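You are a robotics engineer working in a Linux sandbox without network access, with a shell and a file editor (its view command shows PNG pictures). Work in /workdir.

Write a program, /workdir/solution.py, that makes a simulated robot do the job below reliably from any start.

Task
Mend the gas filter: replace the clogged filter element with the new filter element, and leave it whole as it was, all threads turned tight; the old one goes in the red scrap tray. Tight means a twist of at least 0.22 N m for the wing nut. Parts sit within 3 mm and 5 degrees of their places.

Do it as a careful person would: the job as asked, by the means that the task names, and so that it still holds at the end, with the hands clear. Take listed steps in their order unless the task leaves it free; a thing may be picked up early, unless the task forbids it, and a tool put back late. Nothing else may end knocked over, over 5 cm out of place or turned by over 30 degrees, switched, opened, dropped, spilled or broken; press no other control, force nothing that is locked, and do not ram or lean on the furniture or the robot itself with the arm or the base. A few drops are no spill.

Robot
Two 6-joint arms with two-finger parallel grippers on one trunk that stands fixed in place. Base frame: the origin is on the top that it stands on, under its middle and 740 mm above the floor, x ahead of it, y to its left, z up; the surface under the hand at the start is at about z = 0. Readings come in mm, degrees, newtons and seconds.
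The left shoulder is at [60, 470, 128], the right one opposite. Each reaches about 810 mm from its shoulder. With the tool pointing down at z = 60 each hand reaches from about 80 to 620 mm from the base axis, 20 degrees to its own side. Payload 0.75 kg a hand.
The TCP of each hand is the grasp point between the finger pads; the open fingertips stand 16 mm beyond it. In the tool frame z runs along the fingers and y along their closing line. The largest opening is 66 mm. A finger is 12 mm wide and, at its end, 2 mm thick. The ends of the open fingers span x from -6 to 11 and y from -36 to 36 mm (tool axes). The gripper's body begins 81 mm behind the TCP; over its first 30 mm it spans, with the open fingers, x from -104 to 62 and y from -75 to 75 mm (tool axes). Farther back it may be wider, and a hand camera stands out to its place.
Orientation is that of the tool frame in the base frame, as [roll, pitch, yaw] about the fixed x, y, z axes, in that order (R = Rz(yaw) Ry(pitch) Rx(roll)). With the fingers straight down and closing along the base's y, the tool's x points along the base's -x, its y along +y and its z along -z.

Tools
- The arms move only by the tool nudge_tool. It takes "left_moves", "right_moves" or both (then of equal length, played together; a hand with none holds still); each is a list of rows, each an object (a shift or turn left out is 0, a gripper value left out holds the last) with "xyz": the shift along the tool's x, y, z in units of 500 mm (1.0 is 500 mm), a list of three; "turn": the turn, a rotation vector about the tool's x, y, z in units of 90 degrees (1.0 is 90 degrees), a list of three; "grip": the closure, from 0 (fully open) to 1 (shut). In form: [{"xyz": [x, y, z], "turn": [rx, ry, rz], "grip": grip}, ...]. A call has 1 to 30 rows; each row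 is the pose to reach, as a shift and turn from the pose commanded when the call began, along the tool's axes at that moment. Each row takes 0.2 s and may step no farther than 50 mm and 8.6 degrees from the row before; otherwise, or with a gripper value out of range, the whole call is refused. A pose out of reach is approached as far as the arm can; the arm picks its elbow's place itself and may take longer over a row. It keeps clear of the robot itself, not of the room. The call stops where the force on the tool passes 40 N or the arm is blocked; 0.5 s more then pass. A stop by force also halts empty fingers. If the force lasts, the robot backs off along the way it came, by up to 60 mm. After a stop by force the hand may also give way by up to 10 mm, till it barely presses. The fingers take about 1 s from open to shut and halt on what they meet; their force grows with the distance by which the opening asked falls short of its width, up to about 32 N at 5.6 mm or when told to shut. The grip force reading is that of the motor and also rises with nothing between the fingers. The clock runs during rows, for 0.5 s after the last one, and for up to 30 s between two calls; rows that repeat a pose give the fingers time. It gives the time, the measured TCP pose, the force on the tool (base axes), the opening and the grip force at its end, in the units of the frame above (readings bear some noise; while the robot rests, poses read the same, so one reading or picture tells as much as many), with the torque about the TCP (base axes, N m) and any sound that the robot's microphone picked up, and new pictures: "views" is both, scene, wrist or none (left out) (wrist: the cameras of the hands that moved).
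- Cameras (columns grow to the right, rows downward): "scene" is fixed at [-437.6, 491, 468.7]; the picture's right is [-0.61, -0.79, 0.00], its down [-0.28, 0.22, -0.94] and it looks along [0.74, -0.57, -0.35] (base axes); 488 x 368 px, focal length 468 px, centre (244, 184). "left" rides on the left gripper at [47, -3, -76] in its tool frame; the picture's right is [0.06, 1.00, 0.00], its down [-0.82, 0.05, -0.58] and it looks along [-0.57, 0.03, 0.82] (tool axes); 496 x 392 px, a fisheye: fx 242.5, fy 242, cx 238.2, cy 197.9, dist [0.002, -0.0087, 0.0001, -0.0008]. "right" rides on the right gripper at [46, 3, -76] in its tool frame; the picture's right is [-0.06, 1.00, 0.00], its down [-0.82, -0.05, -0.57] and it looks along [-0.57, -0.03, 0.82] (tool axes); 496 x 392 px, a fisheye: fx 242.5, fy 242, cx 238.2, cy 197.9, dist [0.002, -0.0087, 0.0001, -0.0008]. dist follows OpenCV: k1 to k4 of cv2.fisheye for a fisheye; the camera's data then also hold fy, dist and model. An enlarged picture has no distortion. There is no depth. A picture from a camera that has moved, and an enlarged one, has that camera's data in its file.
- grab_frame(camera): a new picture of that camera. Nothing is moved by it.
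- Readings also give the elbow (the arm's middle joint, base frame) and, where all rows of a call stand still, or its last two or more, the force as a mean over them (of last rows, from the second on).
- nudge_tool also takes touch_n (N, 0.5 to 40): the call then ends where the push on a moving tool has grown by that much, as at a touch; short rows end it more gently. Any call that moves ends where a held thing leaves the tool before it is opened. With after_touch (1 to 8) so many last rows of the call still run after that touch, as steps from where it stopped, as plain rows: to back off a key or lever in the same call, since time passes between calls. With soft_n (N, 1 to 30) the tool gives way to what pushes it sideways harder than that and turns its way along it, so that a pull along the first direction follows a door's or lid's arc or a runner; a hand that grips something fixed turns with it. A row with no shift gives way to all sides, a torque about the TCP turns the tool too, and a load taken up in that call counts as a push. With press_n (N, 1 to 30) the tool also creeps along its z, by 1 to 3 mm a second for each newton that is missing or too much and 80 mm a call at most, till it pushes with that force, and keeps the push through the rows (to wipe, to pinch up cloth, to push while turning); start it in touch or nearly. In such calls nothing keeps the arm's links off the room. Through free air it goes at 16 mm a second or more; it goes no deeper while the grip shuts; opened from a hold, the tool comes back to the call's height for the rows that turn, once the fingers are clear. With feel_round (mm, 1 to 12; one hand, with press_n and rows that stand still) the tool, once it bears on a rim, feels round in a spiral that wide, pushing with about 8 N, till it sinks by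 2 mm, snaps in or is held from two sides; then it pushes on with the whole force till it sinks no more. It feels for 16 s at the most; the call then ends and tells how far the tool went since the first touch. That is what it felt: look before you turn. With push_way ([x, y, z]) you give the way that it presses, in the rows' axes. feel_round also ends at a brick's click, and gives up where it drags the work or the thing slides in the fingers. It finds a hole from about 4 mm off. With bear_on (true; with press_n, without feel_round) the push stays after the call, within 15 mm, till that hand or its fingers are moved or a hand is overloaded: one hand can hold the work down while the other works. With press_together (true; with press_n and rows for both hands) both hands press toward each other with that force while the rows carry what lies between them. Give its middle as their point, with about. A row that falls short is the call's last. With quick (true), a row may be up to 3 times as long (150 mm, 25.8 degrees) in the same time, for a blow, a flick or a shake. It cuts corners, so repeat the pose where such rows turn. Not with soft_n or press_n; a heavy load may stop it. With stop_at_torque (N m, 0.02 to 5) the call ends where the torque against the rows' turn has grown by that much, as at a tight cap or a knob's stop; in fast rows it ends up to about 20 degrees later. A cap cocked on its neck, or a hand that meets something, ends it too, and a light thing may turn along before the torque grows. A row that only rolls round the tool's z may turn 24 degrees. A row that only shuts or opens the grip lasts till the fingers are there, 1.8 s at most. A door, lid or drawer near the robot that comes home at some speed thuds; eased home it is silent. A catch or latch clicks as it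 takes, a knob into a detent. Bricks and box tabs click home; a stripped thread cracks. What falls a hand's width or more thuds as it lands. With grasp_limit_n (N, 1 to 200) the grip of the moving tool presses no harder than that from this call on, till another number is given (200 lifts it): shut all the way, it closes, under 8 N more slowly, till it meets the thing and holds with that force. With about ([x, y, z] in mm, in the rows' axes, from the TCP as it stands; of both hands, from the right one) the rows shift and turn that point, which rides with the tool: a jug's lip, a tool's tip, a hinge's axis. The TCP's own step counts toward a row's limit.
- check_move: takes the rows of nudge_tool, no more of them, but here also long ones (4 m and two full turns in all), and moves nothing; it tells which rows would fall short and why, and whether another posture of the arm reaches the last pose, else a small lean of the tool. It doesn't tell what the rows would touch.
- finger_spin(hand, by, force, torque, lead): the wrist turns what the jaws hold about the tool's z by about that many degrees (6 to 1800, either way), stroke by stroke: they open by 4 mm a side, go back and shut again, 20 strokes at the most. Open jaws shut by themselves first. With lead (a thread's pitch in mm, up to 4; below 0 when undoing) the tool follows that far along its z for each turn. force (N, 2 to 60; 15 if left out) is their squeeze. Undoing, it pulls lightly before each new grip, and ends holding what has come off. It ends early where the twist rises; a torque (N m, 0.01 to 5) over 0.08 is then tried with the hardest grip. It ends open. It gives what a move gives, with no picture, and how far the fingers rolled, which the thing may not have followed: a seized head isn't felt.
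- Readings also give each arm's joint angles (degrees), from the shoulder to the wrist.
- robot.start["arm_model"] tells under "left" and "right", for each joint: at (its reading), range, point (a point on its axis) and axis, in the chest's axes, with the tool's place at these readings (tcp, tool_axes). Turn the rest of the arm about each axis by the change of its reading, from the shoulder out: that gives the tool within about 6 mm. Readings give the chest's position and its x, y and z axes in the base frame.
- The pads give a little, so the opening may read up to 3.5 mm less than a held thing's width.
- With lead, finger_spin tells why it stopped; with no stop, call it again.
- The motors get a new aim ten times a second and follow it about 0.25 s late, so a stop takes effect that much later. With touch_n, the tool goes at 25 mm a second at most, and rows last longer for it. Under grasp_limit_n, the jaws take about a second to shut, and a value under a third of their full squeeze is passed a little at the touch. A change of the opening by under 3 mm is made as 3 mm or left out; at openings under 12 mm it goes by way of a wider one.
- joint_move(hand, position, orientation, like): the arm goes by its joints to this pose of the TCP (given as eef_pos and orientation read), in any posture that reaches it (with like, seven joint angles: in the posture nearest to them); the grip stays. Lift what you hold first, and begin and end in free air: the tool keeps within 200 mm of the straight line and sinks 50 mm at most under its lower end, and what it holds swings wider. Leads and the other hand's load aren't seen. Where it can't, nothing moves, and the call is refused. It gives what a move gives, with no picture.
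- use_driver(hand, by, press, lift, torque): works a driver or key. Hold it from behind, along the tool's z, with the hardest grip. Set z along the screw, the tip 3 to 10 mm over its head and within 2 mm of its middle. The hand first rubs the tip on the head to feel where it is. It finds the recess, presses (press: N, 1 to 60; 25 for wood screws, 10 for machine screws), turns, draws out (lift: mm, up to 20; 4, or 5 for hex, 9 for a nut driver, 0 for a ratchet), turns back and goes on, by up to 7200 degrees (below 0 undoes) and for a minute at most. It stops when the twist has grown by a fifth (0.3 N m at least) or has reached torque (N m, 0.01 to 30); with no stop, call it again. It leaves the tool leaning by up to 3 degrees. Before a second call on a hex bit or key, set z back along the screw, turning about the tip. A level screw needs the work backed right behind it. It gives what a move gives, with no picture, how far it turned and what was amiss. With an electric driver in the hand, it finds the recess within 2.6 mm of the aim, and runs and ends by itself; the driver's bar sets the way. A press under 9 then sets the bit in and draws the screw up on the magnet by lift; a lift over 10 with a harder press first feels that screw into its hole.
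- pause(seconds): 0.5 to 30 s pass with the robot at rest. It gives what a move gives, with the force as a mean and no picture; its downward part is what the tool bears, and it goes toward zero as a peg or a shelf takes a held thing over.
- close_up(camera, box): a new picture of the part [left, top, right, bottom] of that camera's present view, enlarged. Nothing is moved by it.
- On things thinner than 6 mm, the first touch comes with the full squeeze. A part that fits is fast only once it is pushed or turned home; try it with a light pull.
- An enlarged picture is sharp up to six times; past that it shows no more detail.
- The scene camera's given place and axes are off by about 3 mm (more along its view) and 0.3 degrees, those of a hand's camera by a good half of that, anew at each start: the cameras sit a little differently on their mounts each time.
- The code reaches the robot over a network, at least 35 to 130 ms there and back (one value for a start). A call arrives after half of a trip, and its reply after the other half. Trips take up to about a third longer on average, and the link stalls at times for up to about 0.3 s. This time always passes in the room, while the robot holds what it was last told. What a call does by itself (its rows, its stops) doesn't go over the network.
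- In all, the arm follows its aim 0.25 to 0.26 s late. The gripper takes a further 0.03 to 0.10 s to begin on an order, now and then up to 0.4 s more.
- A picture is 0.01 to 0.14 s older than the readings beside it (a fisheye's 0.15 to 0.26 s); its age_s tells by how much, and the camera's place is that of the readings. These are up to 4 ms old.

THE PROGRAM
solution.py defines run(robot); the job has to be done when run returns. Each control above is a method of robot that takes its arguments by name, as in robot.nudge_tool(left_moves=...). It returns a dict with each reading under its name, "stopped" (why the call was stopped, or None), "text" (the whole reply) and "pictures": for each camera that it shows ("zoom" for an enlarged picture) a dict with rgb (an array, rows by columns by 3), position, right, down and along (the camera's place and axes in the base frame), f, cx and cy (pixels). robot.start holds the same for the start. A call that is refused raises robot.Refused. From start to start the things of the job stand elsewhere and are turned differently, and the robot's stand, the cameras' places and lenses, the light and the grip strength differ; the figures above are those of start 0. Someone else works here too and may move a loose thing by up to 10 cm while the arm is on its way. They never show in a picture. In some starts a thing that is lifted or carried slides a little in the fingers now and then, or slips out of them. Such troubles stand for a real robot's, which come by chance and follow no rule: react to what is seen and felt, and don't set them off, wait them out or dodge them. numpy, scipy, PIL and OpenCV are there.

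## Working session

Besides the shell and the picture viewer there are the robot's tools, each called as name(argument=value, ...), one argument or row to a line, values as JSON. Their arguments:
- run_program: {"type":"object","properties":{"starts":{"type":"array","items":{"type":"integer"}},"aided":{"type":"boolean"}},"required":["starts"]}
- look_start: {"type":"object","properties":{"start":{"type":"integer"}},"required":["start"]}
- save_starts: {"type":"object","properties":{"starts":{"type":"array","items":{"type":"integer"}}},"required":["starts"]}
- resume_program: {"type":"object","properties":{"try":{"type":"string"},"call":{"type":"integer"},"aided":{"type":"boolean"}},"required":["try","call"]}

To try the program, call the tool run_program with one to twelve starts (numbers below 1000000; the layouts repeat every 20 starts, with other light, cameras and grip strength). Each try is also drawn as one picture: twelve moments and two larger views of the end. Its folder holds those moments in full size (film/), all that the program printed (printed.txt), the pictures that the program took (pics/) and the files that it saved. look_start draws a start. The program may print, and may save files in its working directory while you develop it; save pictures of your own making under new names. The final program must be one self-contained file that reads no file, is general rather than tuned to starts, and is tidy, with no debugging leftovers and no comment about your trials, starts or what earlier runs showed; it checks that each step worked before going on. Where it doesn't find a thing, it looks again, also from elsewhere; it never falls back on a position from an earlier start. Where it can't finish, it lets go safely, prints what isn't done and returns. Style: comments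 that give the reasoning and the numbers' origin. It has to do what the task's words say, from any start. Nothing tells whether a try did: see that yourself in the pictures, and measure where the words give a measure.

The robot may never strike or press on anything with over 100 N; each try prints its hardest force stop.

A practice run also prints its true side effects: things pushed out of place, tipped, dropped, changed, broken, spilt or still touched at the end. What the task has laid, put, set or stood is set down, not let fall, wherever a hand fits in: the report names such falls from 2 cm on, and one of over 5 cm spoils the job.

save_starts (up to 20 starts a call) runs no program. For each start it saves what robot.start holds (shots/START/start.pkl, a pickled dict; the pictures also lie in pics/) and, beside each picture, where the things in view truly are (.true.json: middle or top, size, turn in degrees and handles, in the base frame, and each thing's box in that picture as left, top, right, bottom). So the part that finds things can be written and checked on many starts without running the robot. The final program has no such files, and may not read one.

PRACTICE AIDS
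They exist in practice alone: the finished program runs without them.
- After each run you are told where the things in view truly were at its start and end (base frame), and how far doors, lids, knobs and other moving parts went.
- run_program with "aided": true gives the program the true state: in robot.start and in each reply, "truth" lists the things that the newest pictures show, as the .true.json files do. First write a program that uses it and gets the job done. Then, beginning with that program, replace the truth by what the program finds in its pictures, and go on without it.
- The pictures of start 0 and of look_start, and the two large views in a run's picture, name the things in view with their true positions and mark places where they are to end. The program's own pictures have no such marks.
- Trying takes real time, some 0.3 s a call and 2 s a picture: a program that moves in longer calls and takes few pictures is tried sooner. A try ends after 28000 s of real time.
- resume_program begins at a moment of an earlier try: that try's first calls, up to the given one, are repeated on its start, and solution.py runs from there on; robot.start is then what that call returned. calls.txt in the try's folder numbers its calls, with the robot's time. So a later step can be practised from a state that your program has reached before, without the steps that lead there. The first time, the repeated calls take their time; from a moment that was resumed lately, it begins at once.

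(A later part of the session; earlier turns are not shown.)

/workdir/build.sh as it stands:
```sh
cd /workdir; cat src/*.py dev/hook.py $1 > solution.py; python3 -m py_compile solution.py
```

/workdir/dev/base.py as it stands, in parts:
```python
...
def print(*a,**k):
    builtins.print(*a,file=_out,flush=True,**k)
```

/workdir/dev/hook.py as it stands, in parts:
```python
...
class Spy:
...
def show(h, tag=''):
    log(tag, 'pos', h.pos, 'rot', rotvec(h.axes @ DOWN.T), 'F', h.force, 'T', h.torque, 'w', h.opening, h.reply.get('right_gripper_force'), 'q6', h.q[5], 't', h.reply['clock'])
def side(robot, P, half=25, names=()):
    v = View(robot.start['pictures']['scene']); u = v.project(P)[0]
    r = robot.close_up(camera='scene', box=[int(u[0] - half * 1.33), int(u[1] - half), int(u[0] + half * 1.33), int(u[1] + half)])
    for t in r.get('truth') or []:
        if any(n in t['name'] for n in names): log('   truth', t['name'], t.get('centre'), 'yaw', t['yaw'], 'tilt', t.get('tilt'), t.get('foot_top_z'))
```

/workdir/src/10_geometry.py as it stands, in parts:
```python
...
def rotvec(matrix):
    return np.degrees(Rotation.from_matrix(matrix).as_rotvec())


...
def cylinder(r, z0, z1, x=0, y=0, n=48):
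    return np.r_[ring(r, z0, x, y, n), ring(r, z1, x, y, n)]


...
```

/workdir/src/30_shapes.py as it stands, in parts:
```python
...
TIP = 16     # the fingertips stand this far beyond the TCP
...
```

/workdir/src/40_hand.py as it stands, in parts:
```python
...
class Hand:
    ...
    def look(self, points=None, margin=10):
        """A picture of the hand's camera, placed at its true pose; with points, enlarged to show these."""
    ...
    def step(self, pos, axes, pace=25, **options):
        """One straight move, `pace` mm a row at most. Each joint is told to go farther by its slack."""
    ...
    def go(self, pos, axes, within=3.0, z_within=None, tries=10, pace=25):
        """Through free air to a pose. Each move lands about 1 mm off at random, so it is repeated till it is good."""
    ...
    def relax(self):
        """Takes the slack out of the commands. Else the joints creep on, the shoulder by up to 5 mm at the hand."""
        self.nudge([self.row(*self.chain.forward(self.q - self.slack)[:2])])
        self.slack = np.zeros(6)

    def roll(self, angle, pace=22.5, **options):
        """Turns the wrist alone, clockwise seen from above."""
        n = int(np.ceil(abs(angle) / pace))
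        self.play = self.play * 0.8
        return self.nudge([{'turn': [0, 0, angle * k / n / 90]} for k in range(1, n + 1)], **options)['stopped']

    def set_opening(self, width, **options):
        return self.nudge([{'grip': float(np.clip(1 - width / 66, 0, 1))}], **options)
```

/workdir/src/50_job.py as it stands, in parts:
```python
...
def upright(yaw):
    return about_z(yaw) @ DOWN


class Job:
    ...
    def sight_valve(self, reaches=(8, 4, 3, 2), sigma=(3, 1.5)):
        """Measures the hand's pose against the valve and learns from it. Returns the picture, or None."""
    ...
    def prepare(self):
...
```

```bash
cd /workdir && cat dev/hook.py dev/e4.py; cat mont.py; ls runs runs/008_start0; cat runs/008_start0/dbg.txt | head -120
```

```text
import os, pickle, time
from PIL import Image
np.set_printoptions(precision=2, suppress=True, linewidth=220)
_out = open('dbg.txt', 'a') if '_start' in os.path.basename(os.getcwd()) else None
_state = {'n': 0, 'calls': 0, 'job': None, 'truth': None}
def draw_fit(fit, scale=1):
    v0 = fit.parts[0][0]
    im = cv2.resize(np.clip(v0.rgb, 0, 255).astype(np.uint8), None, fx=scale, fy=scale, interpolation=cv2.INTER_CUBIC)
    for (v, V, *_), e in zip(fit.parts, fit.edges):
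        if v.rgb is not v0.rgb: continue
        a, b, t = Edges._outline(v, V)
        for pts, col in ((v.project(V[a] * (1 - t) + V[b] * t), (255, 0, 255)), (e.pixels, (0, 255, 0))):
            for p in pts:
                if np.abs(p).max() < 2000: cv2.circle(im, tuple(int(x) for x in np.round((p + .5) * scale - .5)), 0 if scale < 2 else 1, col, -1)
    return im
def log(*a, fit=None, data=None):
    tag = ''
    if _out and fit is not None:
        os.makedirs('fits', exist_ok=True); _state['n'] += 1
        tag = 'fits/%03d_%s.jpg' % (_state['n'], str(a[0]).split()[0]); Image.fromarray(draw_fit(fit)).save(tag, quality=92)
    if _out and data is not None:
        os.makedirs('data', exist_ok=True); _state['n'] += 1
        t = 'data/%03d_%s.pkl' % (_state['n'], str(a[0]).split()[0]); pickle.dump(data, open(t, 'wb')); tag += ' ' + t
    print('[%d]' % _state['calls'], *[round(float(x), 2) if isinstance(x, (float, np.floating)) else x for x in a], tag, file=_out, flush=True)
class Spy:
    def __init__(s, robot): s._r = robot; s.start = robot.start; s.Refused = robot.Refused; s.truth = {}; s._take(robot.start)
    def _take(s, r):
        for t in r.get('truth') or []: s.truth[t['name']] = t
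    def __getattr__(s, n):
        f = getattr(s._r, n)
        def g(**k):
            r = f(**k); _state['calls'] += 1; s._take(r)
            extra = [l for l in r.get('text', '').split('\n') if not l.startswith(('clock', 'left_', 'right_', 'chest', 'right joints', 'left joints')) and 'f, cx and cy' not in l and l.strip()]
            if r.get('stopped') or (extra and n not in ('grab_frame', 'close_up')): log('  >>', n, r.get('stopped'), extra)
            return r
        return g
def show(h, tag=''):
    log(tag, 'pos', h.pos, 'rot', rotvec(h.axes @ DOWN.T), 'F', h.force, 'T', h.torque, 'w', h.opening, h.reply.get('right_gripper_force'), 'q6', h.q[5], 't', h.reply['clock'])
def side(robot, P, half=25, names=()):
    v = View(robot.start['pictures']['scene']); u = v.project(P)[0]
    r = robot.close_up(camera='scene', box=[int(u[0] - half * 1.33), int(u[1] - half), int(u[0] + half * 1.33), int(u[1] + half)])
    for t in r.get('truth') or []:
        if any(n in t['name'] for n in names): log('   truth', t['name'], t.get('centre'), 'yaw', t['yaw'], 'tilt', t.get('tilt'), t.get('foot_top_z'))
def run(robot):
    robot=Spy(robot)
    job=Job(robot);job.prepare();h=job.hand
    c=np.array(robot.truth['filter bowl']['centre'])
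    yaw=rotvec(job.valve_axes)[2]-90
    R=upright(yaw)
    def at(z,R): return job.stud+[0,0,z+TIP]-R@[1.5,0,0]
    h.go(at(140,R),R,within=1);job.sight_valve()
    h.set_opening(50)
    for k in range(24):
        z=104.5+0.5*k
        h.go(at(z,R),R,within=1.2,pace=8);h.relax();show(h,'ready %d'%k)
        h.set_opening(0);show(h,'  shut')
        h.roll(-180);show(h,'  rolled')
        if k%3==0 or k>8:
            h.look(job.stud+cylinder(22,100,122));side(robot,c+[0,0,35],names=['nut'])
        if k>=6:
            z0=h.pos[2];h.step(h.pos+[0,0,6],h.axes);show(h,'  pulled')
            if h.pos[2]>z0+4.5:break
            h.step(at_height(h.pos,z0),h.axes);h.relax();show(h,'  back')
        h.set_opening(50);show(h,'  open')
        h.roll(180)
    h.go(h.pos+[0,0,20],h.axes);h.look(job.stud+cylinder(25,100,150));side(robot,c+[0,0,35],names=['nut'])
    h.look()
import sys
from PIL import Image, ImageDraw
def mont(files,out,cols=3,scale=1.0,label=True):
    ims=[Image.open(f).convert('RGB') for f in files]
    ims=[i.resize((int(i.width*scale),int(i.height*scale)),Image.LANCZOS) for i in ims]
    w=max(i.width for i in ims);h=max(i.height for i in ims)
    rows=(len(ims)+cols-1)//cols
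    M=Image.new('RGB',(w*cols,h*rows))
    d=ImageDraw.Draw(M)
    for k,i in enumerate(ims):
        M.paste(i,((k%cols)*w,(k//cols)*h))
        if label: d.text(((k%cols)*w+3,(k//cols)*h+3),'/'.join(files[k].split('/')[-3:]).replace('pics/',''),fill=(255,255,0))
    M.save(out)
if __name__=='__main__':
    mont(sys.argv[4:],sys.argv[1],int(sys.argv[2]),float(sys.argv[3]))
runs:
002_start0
003_start0
004_start0
004_start7
005_start0
006_start0
006_start12
006_start13
006_start16
006_start19
006_start5
007_start0
008_start0

runs/008_start0:
calls.txt
dbg.txt
film
film.png
fits
pics
printed.txt
solution.py
[6] fingers [ 1.67 -1.08  2.59] [46 12] [0.09 0.03 0.22] fits/001_fingers.jpg
[8] find_valve [270.89 -52.84   0.  ] 0 [ 0.6   5.45 -2.71  0.63  0.04 -1.43] [63  7  6 26  5  0  0  0  0] [0.72 1.   0.18 0.47 0.19 0.   0.   0.   0.  ] 
[11] sight [-1.76  4.02  2.12 -0.36  0.36 -0.13] [269  21  12  20  33  17  18  12   8] [0.26 0.3  0.13 0.07 0.07 0.03] fits/002_sight.jpg
[11] errors [ 0.77 -0.34  0.57  0.45 -0.27  0.99  6.23  1.34 -1.62 -0.01  0.    0.01  0.02 -0.01] 
[14] sight [ 1.88 -1.   -0.12  0.03 -0.07  0.09] [196  18  35   9   5  24   0  14   4] [0.27 0.42 0.25 0.13 0.08 0.04] fits/003_sight.jpg
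[14] errors [ 2.   -0.39  0.99  0.43 -0.67  2.17 15.77 -3.07  0.14  0.24 -0.14 -0.    0.02  0.01] 
[17] sight [ 1.37  0.06 -0.14  0.02 -0.09  0.08] [290  13  38  47  19  26   8  29  10] [0.13 0.23 0.12 0.08 0.05 0.03] fits/004_sight.jpg
[17] errors [ 1.5  -0.42  0.76  0.4  -0.44  1.65 12.7  -0.8  -1.28  0.81 -0.49  0.01  0.05 -0.01] 
[20] sight [-0.36  0.75 -0.08  0.04 -0.    0.04] [234  25   3  20  29  17  17  10   0] [0.17 0.24 0.11 0.08 0.06 0.03] fits/005_sight.jpg
[20] errors [ 1.55 -0.43  0.51  0.4  -0.18  1.7  13.25 -0.8  -2.69  1.09 -0.29  0.01  0.09 -0.06] 
[23] sight [ 0.04  0.56  0.03  0.17 -0.05  0.04] [301  45  40  69  77  13   0  12   0] [0.07 0.11 0.09 0.05 0.03 0.03] fits/006_sight.jpg
[28] ready 0 pos [270.03 -54.1  119.57] rot [  0.41   0.41 -88.72] F [ 2.5  2.8 -0.1] T [ 0.01  0.01 -0.02] w 49.9 0.0 q6 151.43 t 36.9 
[29]   shut pos [269.95 -55.1  119.57] rot [  0.1    0.24 -88.62] F [-0.9 -1.1  0.6] T [ 0.03 -0.09  0.02] w 13.9 31.5 q6 151.32 t 38.3 
[30]   rolled pos [270.68 -57.52 119.95] rot [ 0.24 -0.26 90.78] F [-1.4 -0.1 -0.4] T [ 0.09 -0.04 -0.03] w 13.9 31.5 q6 -28.02 t 40.4 
[32]    truth wing nut [270.0, -60.0, 113.0] yaw 89.0 tilt 0 [103.0, 122.0] 
[33]   open pos [271.2  -57.71 120.05] rot [ 0.17 -0.34 91.08] F [-0.1 -1.9 -2.2] T [ 0.18  0.07 -0.02] w 49.7 0.1 q6 -28.33 t 41.8 
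[36] ready 1 pos [270.28 -55.9  120.15] rot [  0.19   0.01 -89.02] F [4.  6.5 1.2] T [-0.11  0.15  0.03] w 49.7 0.0 q6 151.79 t 45.5 
[37]   shut pos [269.97 -55.8  120.26] rot [  0.11   0.08 -89.02] F [ 2.1  5.3 -0.1] T [-0.23  0.    0.01] w 13.9 31.8 q6 151.77 t 46.8 
[38]   rolled pos [270.76 -56.73 120.54] rot [ 0.25 -0.57 90.48] F [ 0.5  1.9 -0.1] T [ 0.26 -0.06 -0.07] w 13.9 31.9 q6 -27.63 t 49.0 
[39]   open pos [270.3  -58.14 120.75] rot [ 0.01 -0.19 90.98] F [-0.8 -1.4 -1. ] T [ 0.23 -0.01 -0.04] w 49.7 0.0 q6 -28.1 t 50.2 
[41] ready 2 pos [269.77 -55.92 120.95] rot [  0.11  -0.07 -88.72] F [1.5 3.4 1.1] T [-0.14  0.06  0.02] w 49.7 0.0 q6 151.57 t 53.1 
[42]   shut pos [270.06 -55.5  120.96] rot [  0.26   0.09 -88.82] F [2.2 5.  1.8] T [-0.22  0.07  0.03] w 13.9 32.2 q6 151.6 t 54.5 
[43]   rolled pos [270.56 -56.83 121.24] rot [ 0.25 -0.57 90.58] F [ 1.5  1.5 -0.5] T [0.17 0.03 0.  ] w 13.9 31.9 q6 -27.72 t 56.6 
[44]   open pos [270.59 -57.83 121.25] rot [ 0.09 -0.26 90.78] F [-0.2  0.3 -0.7] T [ 0.24 -0.05 -0.01] w 49.7 0.0 q6 -27.94 t 58.2 
[46] ready 3 pos [269.27 -55.93 121.35] rot [  0.03   0.   -88.52] F [2.  3.4 1.2] T [-0.2   0.06  0.02] w 49.7 0.1 q6 151.37 t 61.1 
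[47]   shut pos [269.97 -55.81 121.45] rot [  0.19   0.01 -89.02] F [2.7 5.4 1.2] T [-0.21 -0.02 -0.01] w 13.9 32.0 q6 151.83 t 62.5 
[48]   rolled pos [270.56 -56.74 121.84] rot [ 0.26 -0.73 90.68] F [2.2 4.8 0.8] T [ 0.01  0.15 -0.06] w 13.9 32.1 q6 -27.79 t 64.8 
[50]    truth wing nut [270.0, -60.0, 114.0] yaw -95.0 tilt 0 [105.0, 124.0] 
[51]   open pos [270.57 -57.03 121.84] rot [ 0.18 -0.65 90.78] F [0.5 1.6 1.4] T [-0.23  0.01  0.01] w 49.7 0.0 q6 -27.87 t 66.9 
[53] ready 4 pos [269.18 -56.43 122.14] rot [ -0.04  -0.08 -88.61] F [-0.6 -0.5 -1.5] T [-0.06  0.01  0.04] w 49.7 0.1 q6 151.48 t 69.9 
[54]   shut pos [270.06 -55.4  122.05] rot [  0.26   0.09 -88.82] F [3.3 5.7 2.3] T [-0.24  0.02  0.02] w 13.9 32.4 q6 151.61 t 71.2 
[55]   rolled pos [270.47 -57.24 122.44] rot [ 0.25 -0.57 90.68] F [1.  3.9 1. ] T [ 0.18 -0.02 -0.04] w 13.9 32.2 q6 -27.83 t 73.7 
[56]   open pos [270.59 -57.63 122.44] rot [ 0.18 -0.5  91.08] F [ 0.8  1.9 -1. ] T [ 0.22 -0.01 -0.03] w 49.7 0.0 q6 -28.24 t 74.9 
[58] ready 5 pos [269.57 -56.03 122.24] rot [  0.27  -0.07 -88.72] F [ 0.  -0.7 -1.3] T [ 0.05 -0.14  0.03] w 49.7 0.1 q6 151.61 t 77.8 
[59]   shut pos [269.87 -55.81 121.95] rot [  0.34   0.17 -88.82] F [-1.9 -2.8  0. ] T [ 0.17 -0.24  0.01] w 13.9 32.3 q6 151.58 t 79.2 
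[60]   rolled pos [270.43 -55.84 122.23] rot [ 0.5  -0.95 90.47] F [1.4 4.6 0.2] T [ 0.34 -0.01 -0.02] w 13.0 32.7 q6 -27.61 t 81.3 
[61]   open pos [270.54 -56.14 122.33] rot [ 0.42 -0.88 90.58] F [0.5 1.7 1.6] T [-0.2   0.   -0.01] w 49.9 0.0 q6 -27.71 t 83.5 
[65] ready 6 pos [270.59 -56.58 124.55] rot [ -0.13   0.15 -88.91] F [-0.2 -0.4 -1. ] T [-0.07 -0.01  0.01] w 49.9 0.0 q6 151.47 t 88.0 
[66]   shut pos [269.89 -56.51 124.65] rot [ -0.05   0.08 -89.01] F [-0.8 -2.8  1.1] T [ 0.22  0.01 -0.03] w 13.0 31.2 q6 151.71 t 89.4 
[67]   rolled pos [270.44 -56.13 125.04] rot [ 0.57 -0.56 90.68] F [ 1.3  2.6 -0.1] T [ 0.2  -0.12 -0.01] w 13.0 32.0 q6 -27.94 t 91.5 
[69]    truth wing nut [270.0, -60.0, 116.0] yaw 66.0 tilt 0 [106.0, 125.0] 
[70]   pulled pos [270.46 -56.53 126.34] rot [ 0.4  -0.25 90.99] F [  2.5   3.7 -11.6] T [ 0.34 -0.1  -0.02] w 13.0 31.8 q6 -28.24 t 92.5 
[72]   back pos [270.46 -56.63 126.34] rot [ 0.25 -0.26 90.99] F [ 0.3  1.6 -5. ] T [ 0.34 -0.07  0.01] w 13.0 31.9 q6 -28.16 t 94.0 
[73]   open pos [270.66 -56.72 126.34] rot [ 0.25 -0.26 90.99] F [0.9 0.6 0.2] T [-0.22  0.05  0.01] w 49.9 0.0 q6 -28.19 t 96.0 
[76] ready 7 pos [269.09 -56.54 124.24] rot [  0.18   0.16 -89.12] F [ 1.1  3.1 -1.7] T [ 0.11 -0.13  0.02] w 49.9 0.1 q6 151.9 t 99.7 
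[77]   shut pos [270.   -57.11 124.14] rot [  0.26   0.09 -89.12] F [1.2 2.6 0.6] T [-0.01 -0.1   0.01] w 13.0 32.3 q6 151.82 t 101.0 
[78]   rolled pos [270.62 -55.74 125.12] rot [ 0.66 -1.11 90.27] F [ 3.7  7.7 -1.1] T [ 0.29 -0.02 -0.03] w 13.0 31.8 q6 -27.49 t 103.2 
[79]   pulled pos [269.61 -58.76 129.93] rot [ 0.01 -0.19 90.89] F [ 3.   4.4 -4.8] T [ 0.19 -0.13 -0.04] w 3.5 14.3 q6 -27.97 t 103.9 
[80]   >> nudge_tool stopped in row 1 (right hand): the held thing left the tool; the commanded pose is now the measured one ['stopped in row 1 (right hand): the held thing left the tool; the commanded pose is now the measured one'] 
```

View /workdir/runs/008_start0/film.png

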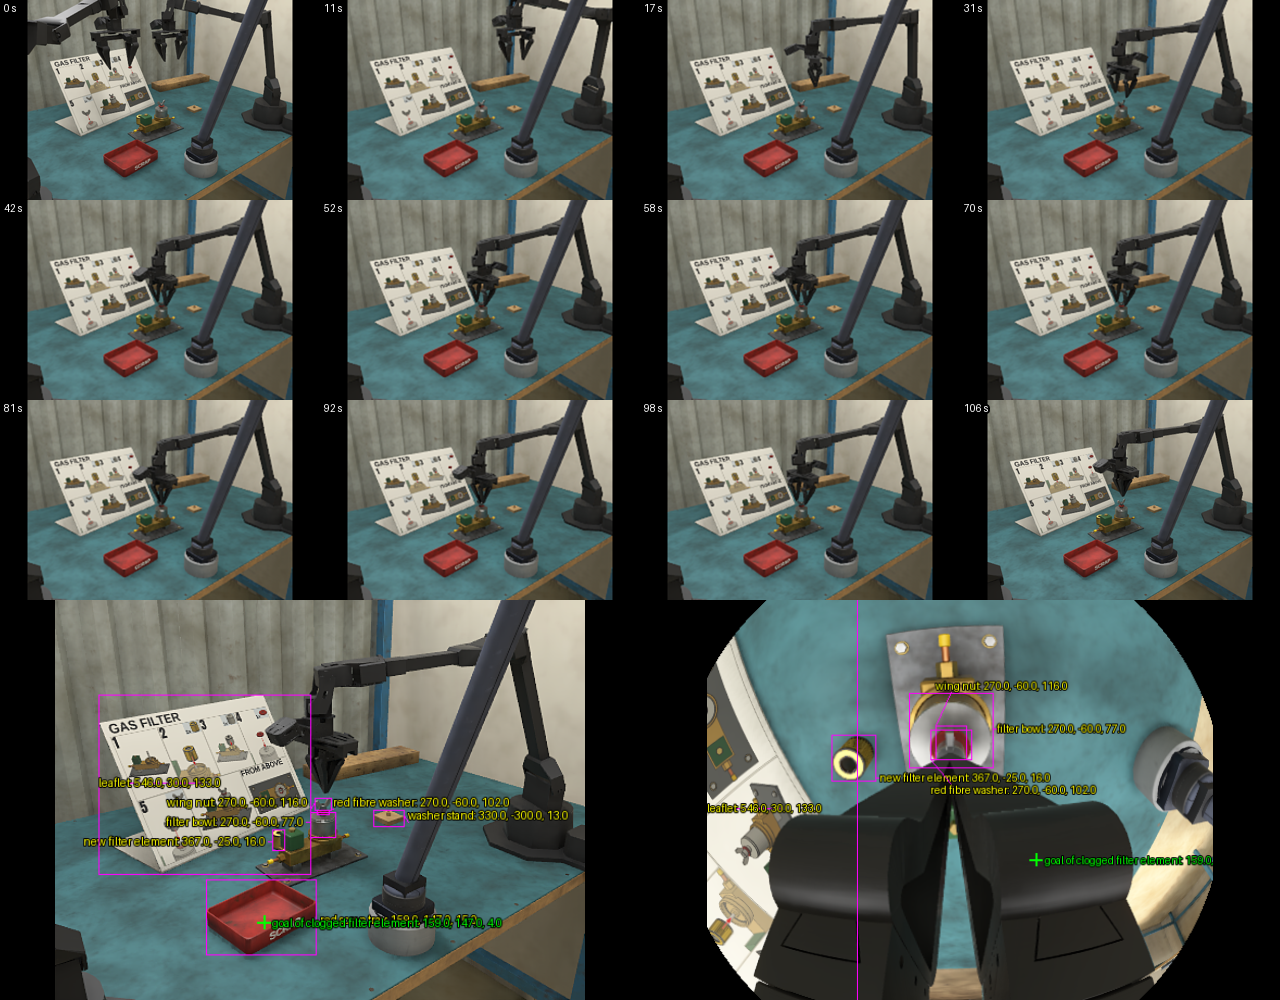

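```bash
cd /workdir && ls runs/008_start0/pics | grep png; python3 mont.py /tmp/m.png 4 0.8 $(ls runs/008_start0/pics/*.png | tail -12); cat start0/pics/000_scene.true.json 2>/dev/null | head -50; python3 -c "
import json
for t in json.load(open('shots/0/pics/000_right.true.json')) if 0 else []: print(t)
"; ls shots/0 shots/0/pics
```

```text
000_left.png
000_right.png
000_scene.png
007_zoom.png
010_right.png
013_zoom.png
017_zoom.png
020_zoom.png
024_zoom.png
028_zoom.png
037_zoom.png
038_zoom.png
060_zoom.png
061_zoom.png
084_zoom.png
085_zoom.png
shots/0:
pics
start.pkl

shots/0/pics:
000_left.json
000_left.png
000_left.true.json
000_right.json
000_right.png
000_right.true.json
000_scene.json
000_scene.png
000_scene.true.json
```

View /tmp/m.png

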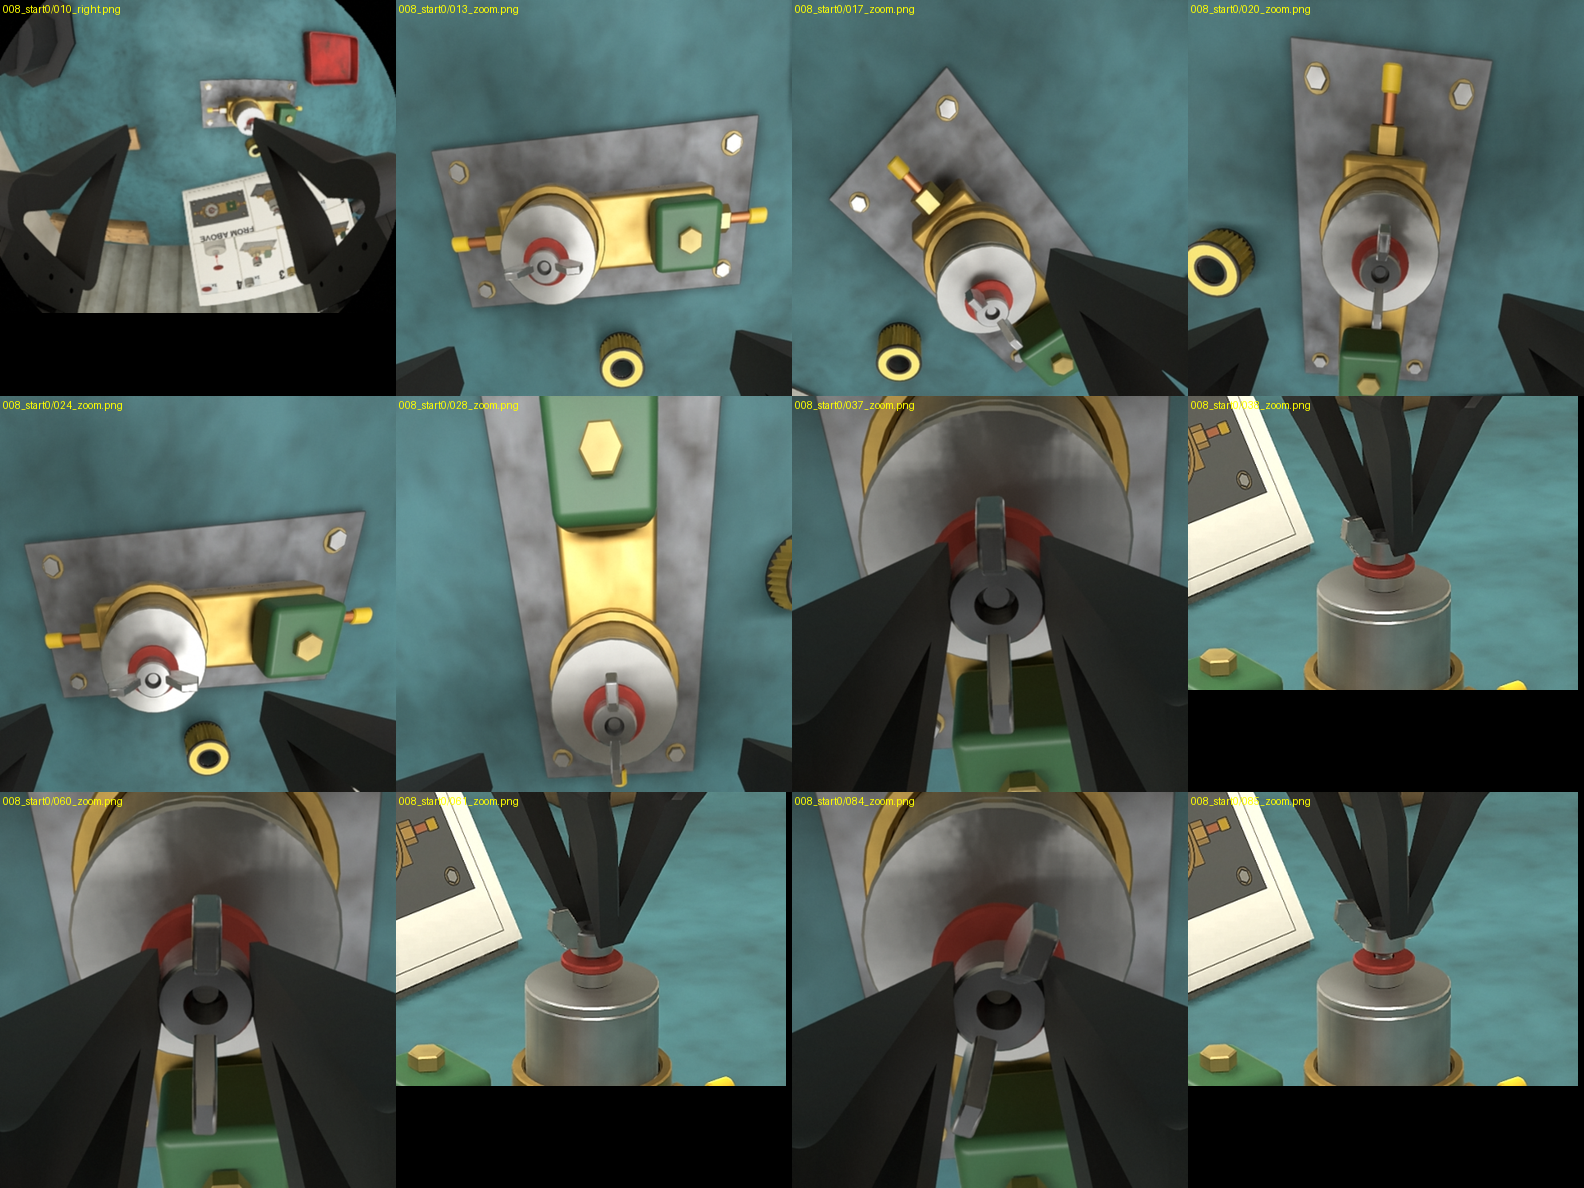

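```bash
cd /workdir && cat > dev/e5.py <<'EOF'
def run(robot):
    robot=Spy(robot)
    job=Job(robot);job.prepare();h=job.hand
    c=np.array(robot.truth['filter bowl']['centre'])
    yaw=rotvec(job.valve_axes)[2]-90
    R=upright(yaw)
    def at(z,R): return job.stud+[0,0,z+TIP]-R@[2.5,0,0]
    h.go(at(140,R),R,within=1);job.sight_valve()
    h.set_opening(50)
    for k in range(24):
        z=104.3+0.3*max(k-3,0)
        h.go(at(z,R),R,within=1.2,z_within=0.7,pace=8);h.relax();show(h,'ready %d'%k)
        h.set_opening(0);show(h,'  shut')
        h.roll(-180);show(h,'  rolled')
        if k%3==0 or k>8:
            h.look(job.stud+cylinder(22,100,122));side(robot,c+[0,0,35],names=['nut'])
        if k>=6:
            z0=h.pos[2];h.step(h.pos+[0,0,3.5],h.axes);show(h,'  pulled')
            if h.pos[2]>z0+2.2:break
            h.relax();show(h,'  back')
        h.set_opening(50);show(h,'  open')
        h.roll(180)
    h.go(h.pos+[0,0,20],h.axes);h.look(job.stud+cylinder(25,100,150));side(robot,c+[0,0,35],names=['nut'])
    h.look()
EOF
sh build.sh dev/e5.py
```

```text
(no output)
```

run_program(
  starts=[0],
  aided=true,
)

```text
start 0: the program crashed; ended at 136 s after 107 calls; force stops 0; side effects: none; picture: runs/009_start0/film.png
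truly, at the start (base frame, mm): new filter element middle [367.0, -25.0, 16.0], turned 37.0 degrees; filter bowl middle [270.0, -60.0, 77.0], turned -90.0 degrees; red fibre washer middle [270.0, -60.0, 101.0], turned -90.0 degrees; wing nut middle [270.0, -60.0, 112.0], turned -90.0 degrees; scrap top [159.0, 147.0, 4.0], turned -82.0 degrees; red scrap tray middle [159.0, 147.0, 15.0], turned -82.0 degrees; washer stand middle [330.0, -300.0, 13.0], turned -90.0 degrees; leaflet middle [546.0, 30.0, 133.0], turned -78.0 degrees
truly, at the end (base frame, mm): new filter element middle [367.0, -25.0, 16.0], turned 37.0 degrees; filter bowl middle [270.0, -60.0, 77.0], turned -90.0 degrees; red fibre washer middle [270.0, -60.0, 102.0], turned -90.0 degrees; wing nut middle [270.0, -60.0, 117.0], turned -91.0 degrees; scrap top [159.0, 147.0, 4.0], turned -82.0 degrees; red scrap tray middle [159.0, 147.0, 15.0], turned -82.0 degrees; washer stand middle [330.0, -300.0, 13.0], turned -90.0 degrees; leaflet middle [546.0, 30.0, 133.0], turned -78.0 degrees
Traceback (most recent call last):
  File "solution.py", line 657, in run
    h.go(h.pos+[0,0,20],h.axes);h.look(job.stud+cylinder(25,100,150));side(robot,c+[0,0,35],names=['nut'])
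    ~~~~^^^^^^^^^^^^^^^^^^^^^^^
  File "solution.py", line 469, in go
    raise Trouble('the hand met something on its way: ' + stopped)
<run_path>.Trouble: the hand met something on its way: stopped in row 1 (right hand): the held thing left the tool; the commanded pose is now the measured one
```

```bash
cd /workdir && tail -n +13 runs/009_start0/dbg.txt | cut -c1-170; python3 mont.py /tmp/m.png 4 0.8 $(ls runs/009_start0/pics/*.png | tail -8)
```

```text
[30]   shut pos [269.01 -58.93 119.19] rot [  0.11  -0.08 -88.37] F [-1.3 -3.7 -0.2] T [ 0.23 -0.04 -0.04] w 13.9 31.5 q6 151.15 t 38.8 
[31]   rolled pos [269.88 -54.87 119.98] rot [ 0.68 -1.42 91.42] F [ 3.9  9.1 -0.3] T [ 0.36 -0.07  0.01] w 13.0 31.9 q6 -28.43 t 41.0 
[33]    truth wing nut [270.0, -60.0, 113.0] yaw 67.0 tilt 0 [103.0, 122.0] 
[34]   open pos [269.38 -54.88 120.08] rot [ 0.76 -1.34 91.62] F [-0.6 -2.4 -0.9] T [ 0.16 -0.17  0.03] w 49.9 0.1 q6 -28.64 t 43.1 
[38] ready 1 pos [270.2  -58.19 120.2 ] rot [  0.18   0.31 -88.57] F [ 1.4  2.6 -1.4] T [ 0.13 -0.16 -0.02] w 49.9 0.0 q6 151.04 t 47.9 
[39]   shut pos [269.09 -58.02 120.31] rot [  0.09   0.55 -88.47] F [ 2.8  4.3 -0.1] T [-0.18  0.05  0.  ] w 13.0 32.2 q6 150.93 t 49.3 
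[40]   rolled pos [269.92 -56.96 120.88] rot [ 1.05 -1.02 90.82] F [ 0.7  4.  -1.1] T [ 0.29 -0.15  0.  ] w 13.0 32.3 q6 -28.24 t 51.4 
[41]   open pos [269.83 -57.47 120.88] rot [ 0.89 -0.86 90.83] F [-1.7 -4.2 -1.6] T [ 0.22 -0.02 -0.03] w 49.9 0.0 q6 -28.19 t 53.2 
[43] ready 2 pos [270.51 -58.69 120.6 ] rot [  0.18   0.31 -88.37] F [ 1.5  1.7 -1.6] T [ 0.1  -0.03  0.01] w 49.9 0.1 q6 150.78 t 56.1 
[44]   shut pos [269.2  -58.32 120.81] rot [  0.09   0.55 -88.36] F [ 0.4  3.5 -0.3] T [-0.2   0.05  0.03] w 13.0 31.8 q6 150.8 t 57.5 
[45]   rolled pos [269.92 -56.76 121.28] rot [ 0.9  -1.02 91.23] F [ 0.8  4.4 -1.5] T [ 0.27 -0.18 -0.02] w 13.0 31.6 q6 -28.54 t 59.8 
[46]   open pos [269.74 -57.47 121.28] rot [ 0.74 -0.87 91.33] F [-2.  -4.2 -2.6] T [ 0.22 -0.01  0.  ] w 49.9 0.1 q6 -28.6 t 61.9 
[48] ready 3 pos [270.4  -58.29 120.8 ] rot [  0.33   0.32 -88.37] F [ 2.   4.7 -0.3] T [-0.12 -0.08  0.05] w 49.9 0.0 q6 150.84 t 64.9 
[49]   shut pos [269.09 -57.93 120.81] rot [  0.17   0.47 -88.36] F [2.2 3.6 0.2] T [-0.28  0.08  0.  ] w 13.0 31.6 q6 150.9 t 66.3 
[50]   rolled pos [269.92 -56.96 121.08] rot [ 1.05 -1.02 90.82] F [ 1.1  3.5 -3.3] T [ 0.34 -0.15 -0.03] w 13.0 32.3 q6 -28.24 t 68.4 
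[52]    truth wing nut [270.0, -60.0, 114.0] yaw -114.0 tilt 0 [105.0, 124.0] 
[53]   open pos [269.91 -60.46 121.39] rot [ 0.63 -0.17 91.43] F [1.6 2.9 0. ] T [ 0.03  0.04 -0.02] w 49.9 0.0 q6 -28.96 t 69.8 
[55] ready 4 pos [269.6  -58.51 120.7 ] rot [  0.18   0.31 -88.37] F [3.4 7.5 1.1] T [-0.13  0.13 -0.03] w 49.9 0.0 q6 150.89 t 72.7 
[56]   shut pos [268.81 -58.53 120.81] rot [  0.17   0.47 -88.67] F [1.4 4.5 0.4] T [-0.21  0.1   0.03] w 13.0 31.2 q6 151.19 t 74.1 
[57]   rolled pos [269.81 -56.67 121.48] rot [ 0.98 -1.25 90.92] F [ 0.3  3.9 -0.8] T [ 0.35 -0.1   0.01] w 13.0 31.7 q6 -28.22 t 76.2 
[58]   open pos [269.72 -57.17 121.68] rot [ 0.82 -1.1  90.92] F [-0.9 -3.5 -1.5] T [ 0.21 -0.05 -0.03] w 49.9 0.1 q6 -28.18 t 78.0 
[62] ready 5 pos [268.5  -58.65 121.9 ] rot [  0.02   0.31 -88.46] F [ 0.6  0.2 -0.4] T [ 0.13 -0.17 -0.02] w 49.9 0.0 q6 151.08 t 82.5 
[63]   shut pos [269.1  -58.53 121.5 ] rot [  0.1    0.23 -88.36] F [2.7 5.2 1.3] T [-0.25  0.02  0.01] w 13.0 32.5 q6 150.98 t 84.0 
[64]   rolled pos [269.91 -56.47 122.18] rot [ 0.98 -1.25 91.12] F [ 1.3  2.1 -3.2] T [ 0.36 -0.14  0.01] w 13.0 31.5 q6 -28.43 t 86.2 
[65]   open pos [268.78 -59.5  121.38] rot [ 0.56 -0.4  91.33] F [ 0.3  1.9 -0.8] T [ 0.23 -0.02 -0.05] w 49.9 0.0 q6 -28.59 t 87.4 
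[67] ready 6 pos [268.9  -58.74 121.8 ] rot [  0.1    0.23 -88.16] F [1.9 4.9 1.3] T [-0.17  0.03  0.  ] w 49.9 0.1 q6 150.79 t 90.3 
[68]   shut pos [269.01 -58.53 121.8 ] rot [  0.1    0.23 -88.66] F [2.9 4.5 0.8] T [-0.15  0.22 -0.01] w 13.0 32.3 q6 151.29 t 91.7 
[69]   rolled pos [269.81 -56.47 121.98] rot [ 0.9  -1.18 91.12] F [3.3 8.7 0.3] T [ 0.22 -0.07  0.  ] w 13.0 31.3 q6 -28.38 t 93.8 
[71]    truth wing nut [270.0, -60.0, 116.0] yaw 66.0 tilt 0 [106.0, 125.0] 
[72]   pulled pos [270.03 -57.16 122.98] rot [ 0.74 -1.03 91.23] F [  1.1   2.7 -14.9] T [ 0.38 -0.12 -0.03] w 13.2 31.6 q6 -28.49 t 94.8 
[73]   back pos [270.04 -57.36 123.28] rot [ 0.74 -0.87 91.43] F [ 3.8  9.4 -5.5] T [ 0.25 -0.02 -0.04] w 13.0 32.5 q6 -28.73 t 95.5 
[74]   open pos [269.54 -57.37 123.38] rot [ 0.73 -0.71 91.53] F [-1.5 -2.2 -0.7] T [ 0.16 -0.17  0.03] w 49.9 0.0 q6 -28.8 t 97.8 
[80] ready 7 pos [269.32 -59.12 121.89] rot [  0.03  -0.   -88.56] F [ 1.5  2.  -1.6] T [ 0.01 -0.1  -0.02] w 49.9 0.0 q6 151.24 t 103.9 
[81]   shut pos [269.13 -59.73 121.78] rot [ -0.12  -0.01 -88.46] F [-0.7 -1.8  0. ] T [ 0.05 -0.2  -0.02] w 13.0 31.6 q6 151.1 t 105.2 
[82]   rolled pos [269.69 -55.57 122.68] rot [ 0.67 -1.27 91.42] F [3.6 9.1 0.2] T [ 0.28 -0.07  0.01] w 13.0 32.0 q6 -28.48 t 107.4 
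[83]   pulled pos [269.72 -56.67 123.98] rot [ 0.43 -0.88 91.73] F [  0.1   2.8 -16.3] T [ 0.39 -0.1   0.01] w 13.2 32.3 q6 -28.78 t 108.2 
[84]   back pos [269.83 -56.97 124.28] rot [ 0.5  -0.8  91.73] F [ 2.   6.7 -7.4] T [ 0.14  0.01 -0.09] w 13.0 32.1 q6 -28.87 t 108.9 
[85]   open pos [269.33 -56.98 124.28] rot [ 0.49 -0.64 91.84] F [-1.5 -2.6 -1.6] T [ 0.14 -0.15  0.01] w 49.9 0.1 q6 -28.94 t 111.1 
[91] ready 8 pos [269.72 -59.21 122.  ] rot [ -0.06   0.38 -88.46] F [-0.3  0.5 -2.4] T [ 0.18 -0.1   0.04] w 49.9 0.1 q6 150.86 t 117.2 
[92]   shut pos [269.01 -58.83 122.3 ] rot [ -0.06   0.23 -88.46] F [1.8 4.  0.6] T [-0.23  0.06 -0.02] w 13.0 32.0 q6 151.05 t 118.6 
[93]   rolled pos [269.7  -56.07 123.18] rot [ 0.83 -1.26 91.32] F [ 2.   6.3 -2.6] T [ 0.35 -0.15 -0.01] w 13.0 32.5 q6 -28.49 t 120.7 
[94]   pulled pos [269.62 -56.88 123.88] rot [ 0.67 -1.11 91.53] F [  2.1   4.7 -10.1] T [ 0.4  -0.07 -0.02] w 13.2 32.0 q6 -28.67 t 121.5 
[95]   back pos [269.73 -57.17 124.18] rot [ 0.59 -1.03 91.63] F [ 3.2  9.3 -8.8] T [0.18 0.   0.  ] w 13.0 32.1 q6 -28.77 t 122.2 
[96]   open pos [269.24 -57.28 124.18] rot [ 0.74 -0.87 91.73] F [-1.3 -3.  -0.6] T [ 0.14 -0.18  0.04] w 49.9 0.1 q6 -28.93 t 124.3 
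[100] ready 9 pos [268.91 -59.24 121.59] rot [  0.03   0.15 -88.26] F [ 2.2  3.5 -0.2] T [-0.21  0.03 -0.02] w 49.9 0.1 q6 150.89 t 128.7 
[101]   shut pos [269.01 -59.24 121.68] rot [  0.11  -0.08 -88.26] F [ 1.2  3.1 -0.1] T [-0.07  0.19 -0.02] w 13.0 31.5 q6 151.03 t 130.1 
[102]   rolled pos [269.7  -55.98 122.97] rot [ 0.68 -1.58 91.32] F [ 3.1  6.3 -2.2] T [ 0.37 -0.12 -0.04] w 13.0 31.6 q6 -28.34 t 132.3 
[104]    truth wing nut [270.0, -60.0, 117.0] yaw -113.0 tilt 0 [108.0, 127.0] 
[105]   pulled pos [269.85 -57.87 125.58] rot [ 0.42 -0.88 91.63] F [  0.4   2.4 -17.1] T [ 0.36 -0.07 -0.01] w 13.2 31.0 q6 -28.76 t 133.2 
[107]   >> nudge_tool stopped in row 1 (right hand): the held thing left the tool; the commanded pose is now the measured one ['stopped in row 1 (right hand): the held th
```

View /tmp/m.png

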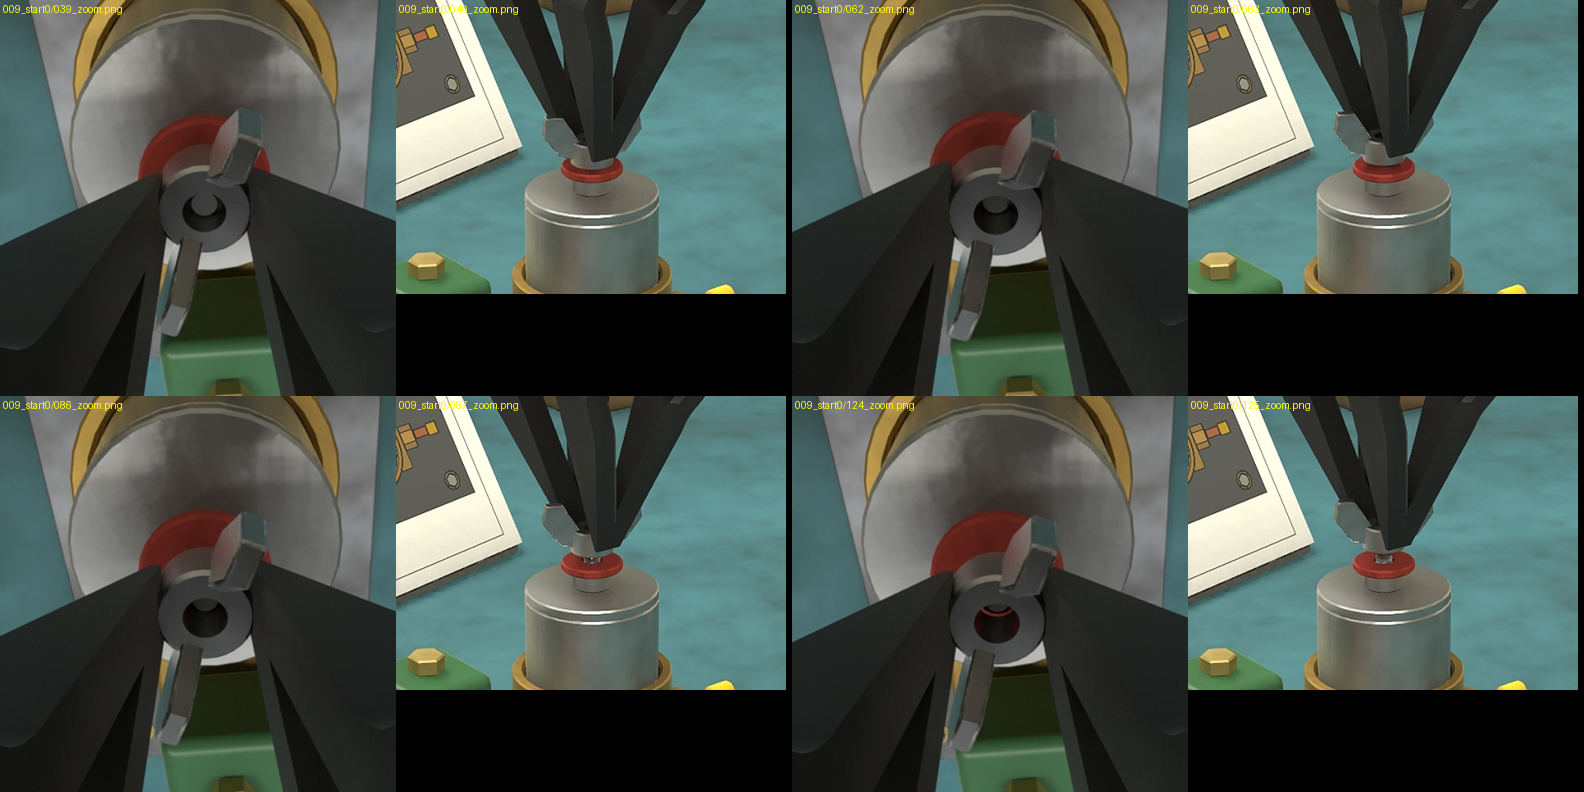

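```bash
cd /workdir && cat > dev/e5.py <<'EOF'
def run(robot):
    robot=Spy(robot)
    job=Job(robot);job.prepare();h=job.hand
    c=np.array(robot.truth['filter bowl']['centre'])
    yaw=rotvec(job.valve_axes)[2]-90
    R=upright(yaw)
    def at(z,R): return job.stud+[0,0,z+TIP]-R@[2.5,0,0]
    h.go(at(140,R),R,within=1);job.sight_valve()
    h.set_opening(50)
    for k in range(19):
        z=min(104.3+0.4*max(k-3,0),109)
        h.go(at(z,R),R,within=1.2,z_within=0.7,pace=8);h.relax();show(h,'ready %d'%k)
        h.set_opening(0);show(h,'  shut')
        h.roll(-180);show(h,'  rolled')
        if k>10:
            h.look(job.stud+cylinder(22,100,122));side(robot,c+[0,0,35],names=['nut'])
        if k==18:break
        h.set_opening(50);show(h,'  open')
        if k>10: side(robot,c+[0,0,35],names=['nut'])
        h.roll(180)
    h.step(h.pos+[0,0,20],h.axes);show(h,'lifted');h.look(job.stud+cylinder(25,100,150));side(robot,c+[0,0,35],names=['nut'])
    h.look()
EOF
sh build.sh dev/e5.py
```

```text
(no output)
```

run_program(
  starts=[0],
  aided=true,
)

```text
start 0: the program ran to its end; ended at 225 s after 187 calls; force stops 0; side effects: none; picture: runs/010_start0/film.png
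truly, at the start (base frame, mm): new filter element middle [367.0, -25.0, 16.0], turned 37.0 degrees; filter bowl middle [270.0, -60.0, 77.0], turned -90.0 degrees; red fibre washer middle [270.0, -60.0, 101.0], turned -90.0 degrees; wing nut middle [270.0, -60.0, 112.0], turned -90.0 degrees; scrap top [159.0, 147.0, 4.0], turned -82.0 degrees; red scrap tray middle [159.0, 147.0, 15.0], turned -82.0 degrees; washer stand middle [330.0, -300.0, 13.0], turned -90.0 degrees; leaflet middle [546.0, 30.0, 133.0], turned -78.0 degrees
truly, at the end (base frame, mm): new filter element middle [367.0, -25.0, 16.0], turned 37.0 degrees; filter bowl middle [270.0, -60.0, 77.0], turned -90.0 degrees; red fibre washer middle [270.0, -60.0, 102.0], turned -90.0 degrees; wing nut middle [372.0, -200.0, 7.0], turned 54.0 degrees; scrap top [159.0, 147.0, 4.0], turned -82.0 degrees; red scrap tray middle [159.0, 147.0, 15.0], turned -82.0 degrees; washer stand middle [330.0, -300.0, 13.0], turned -90.0 degrees; leaflet middle [546.0, 30.0, 133.0], turned -78.0 degrees
```

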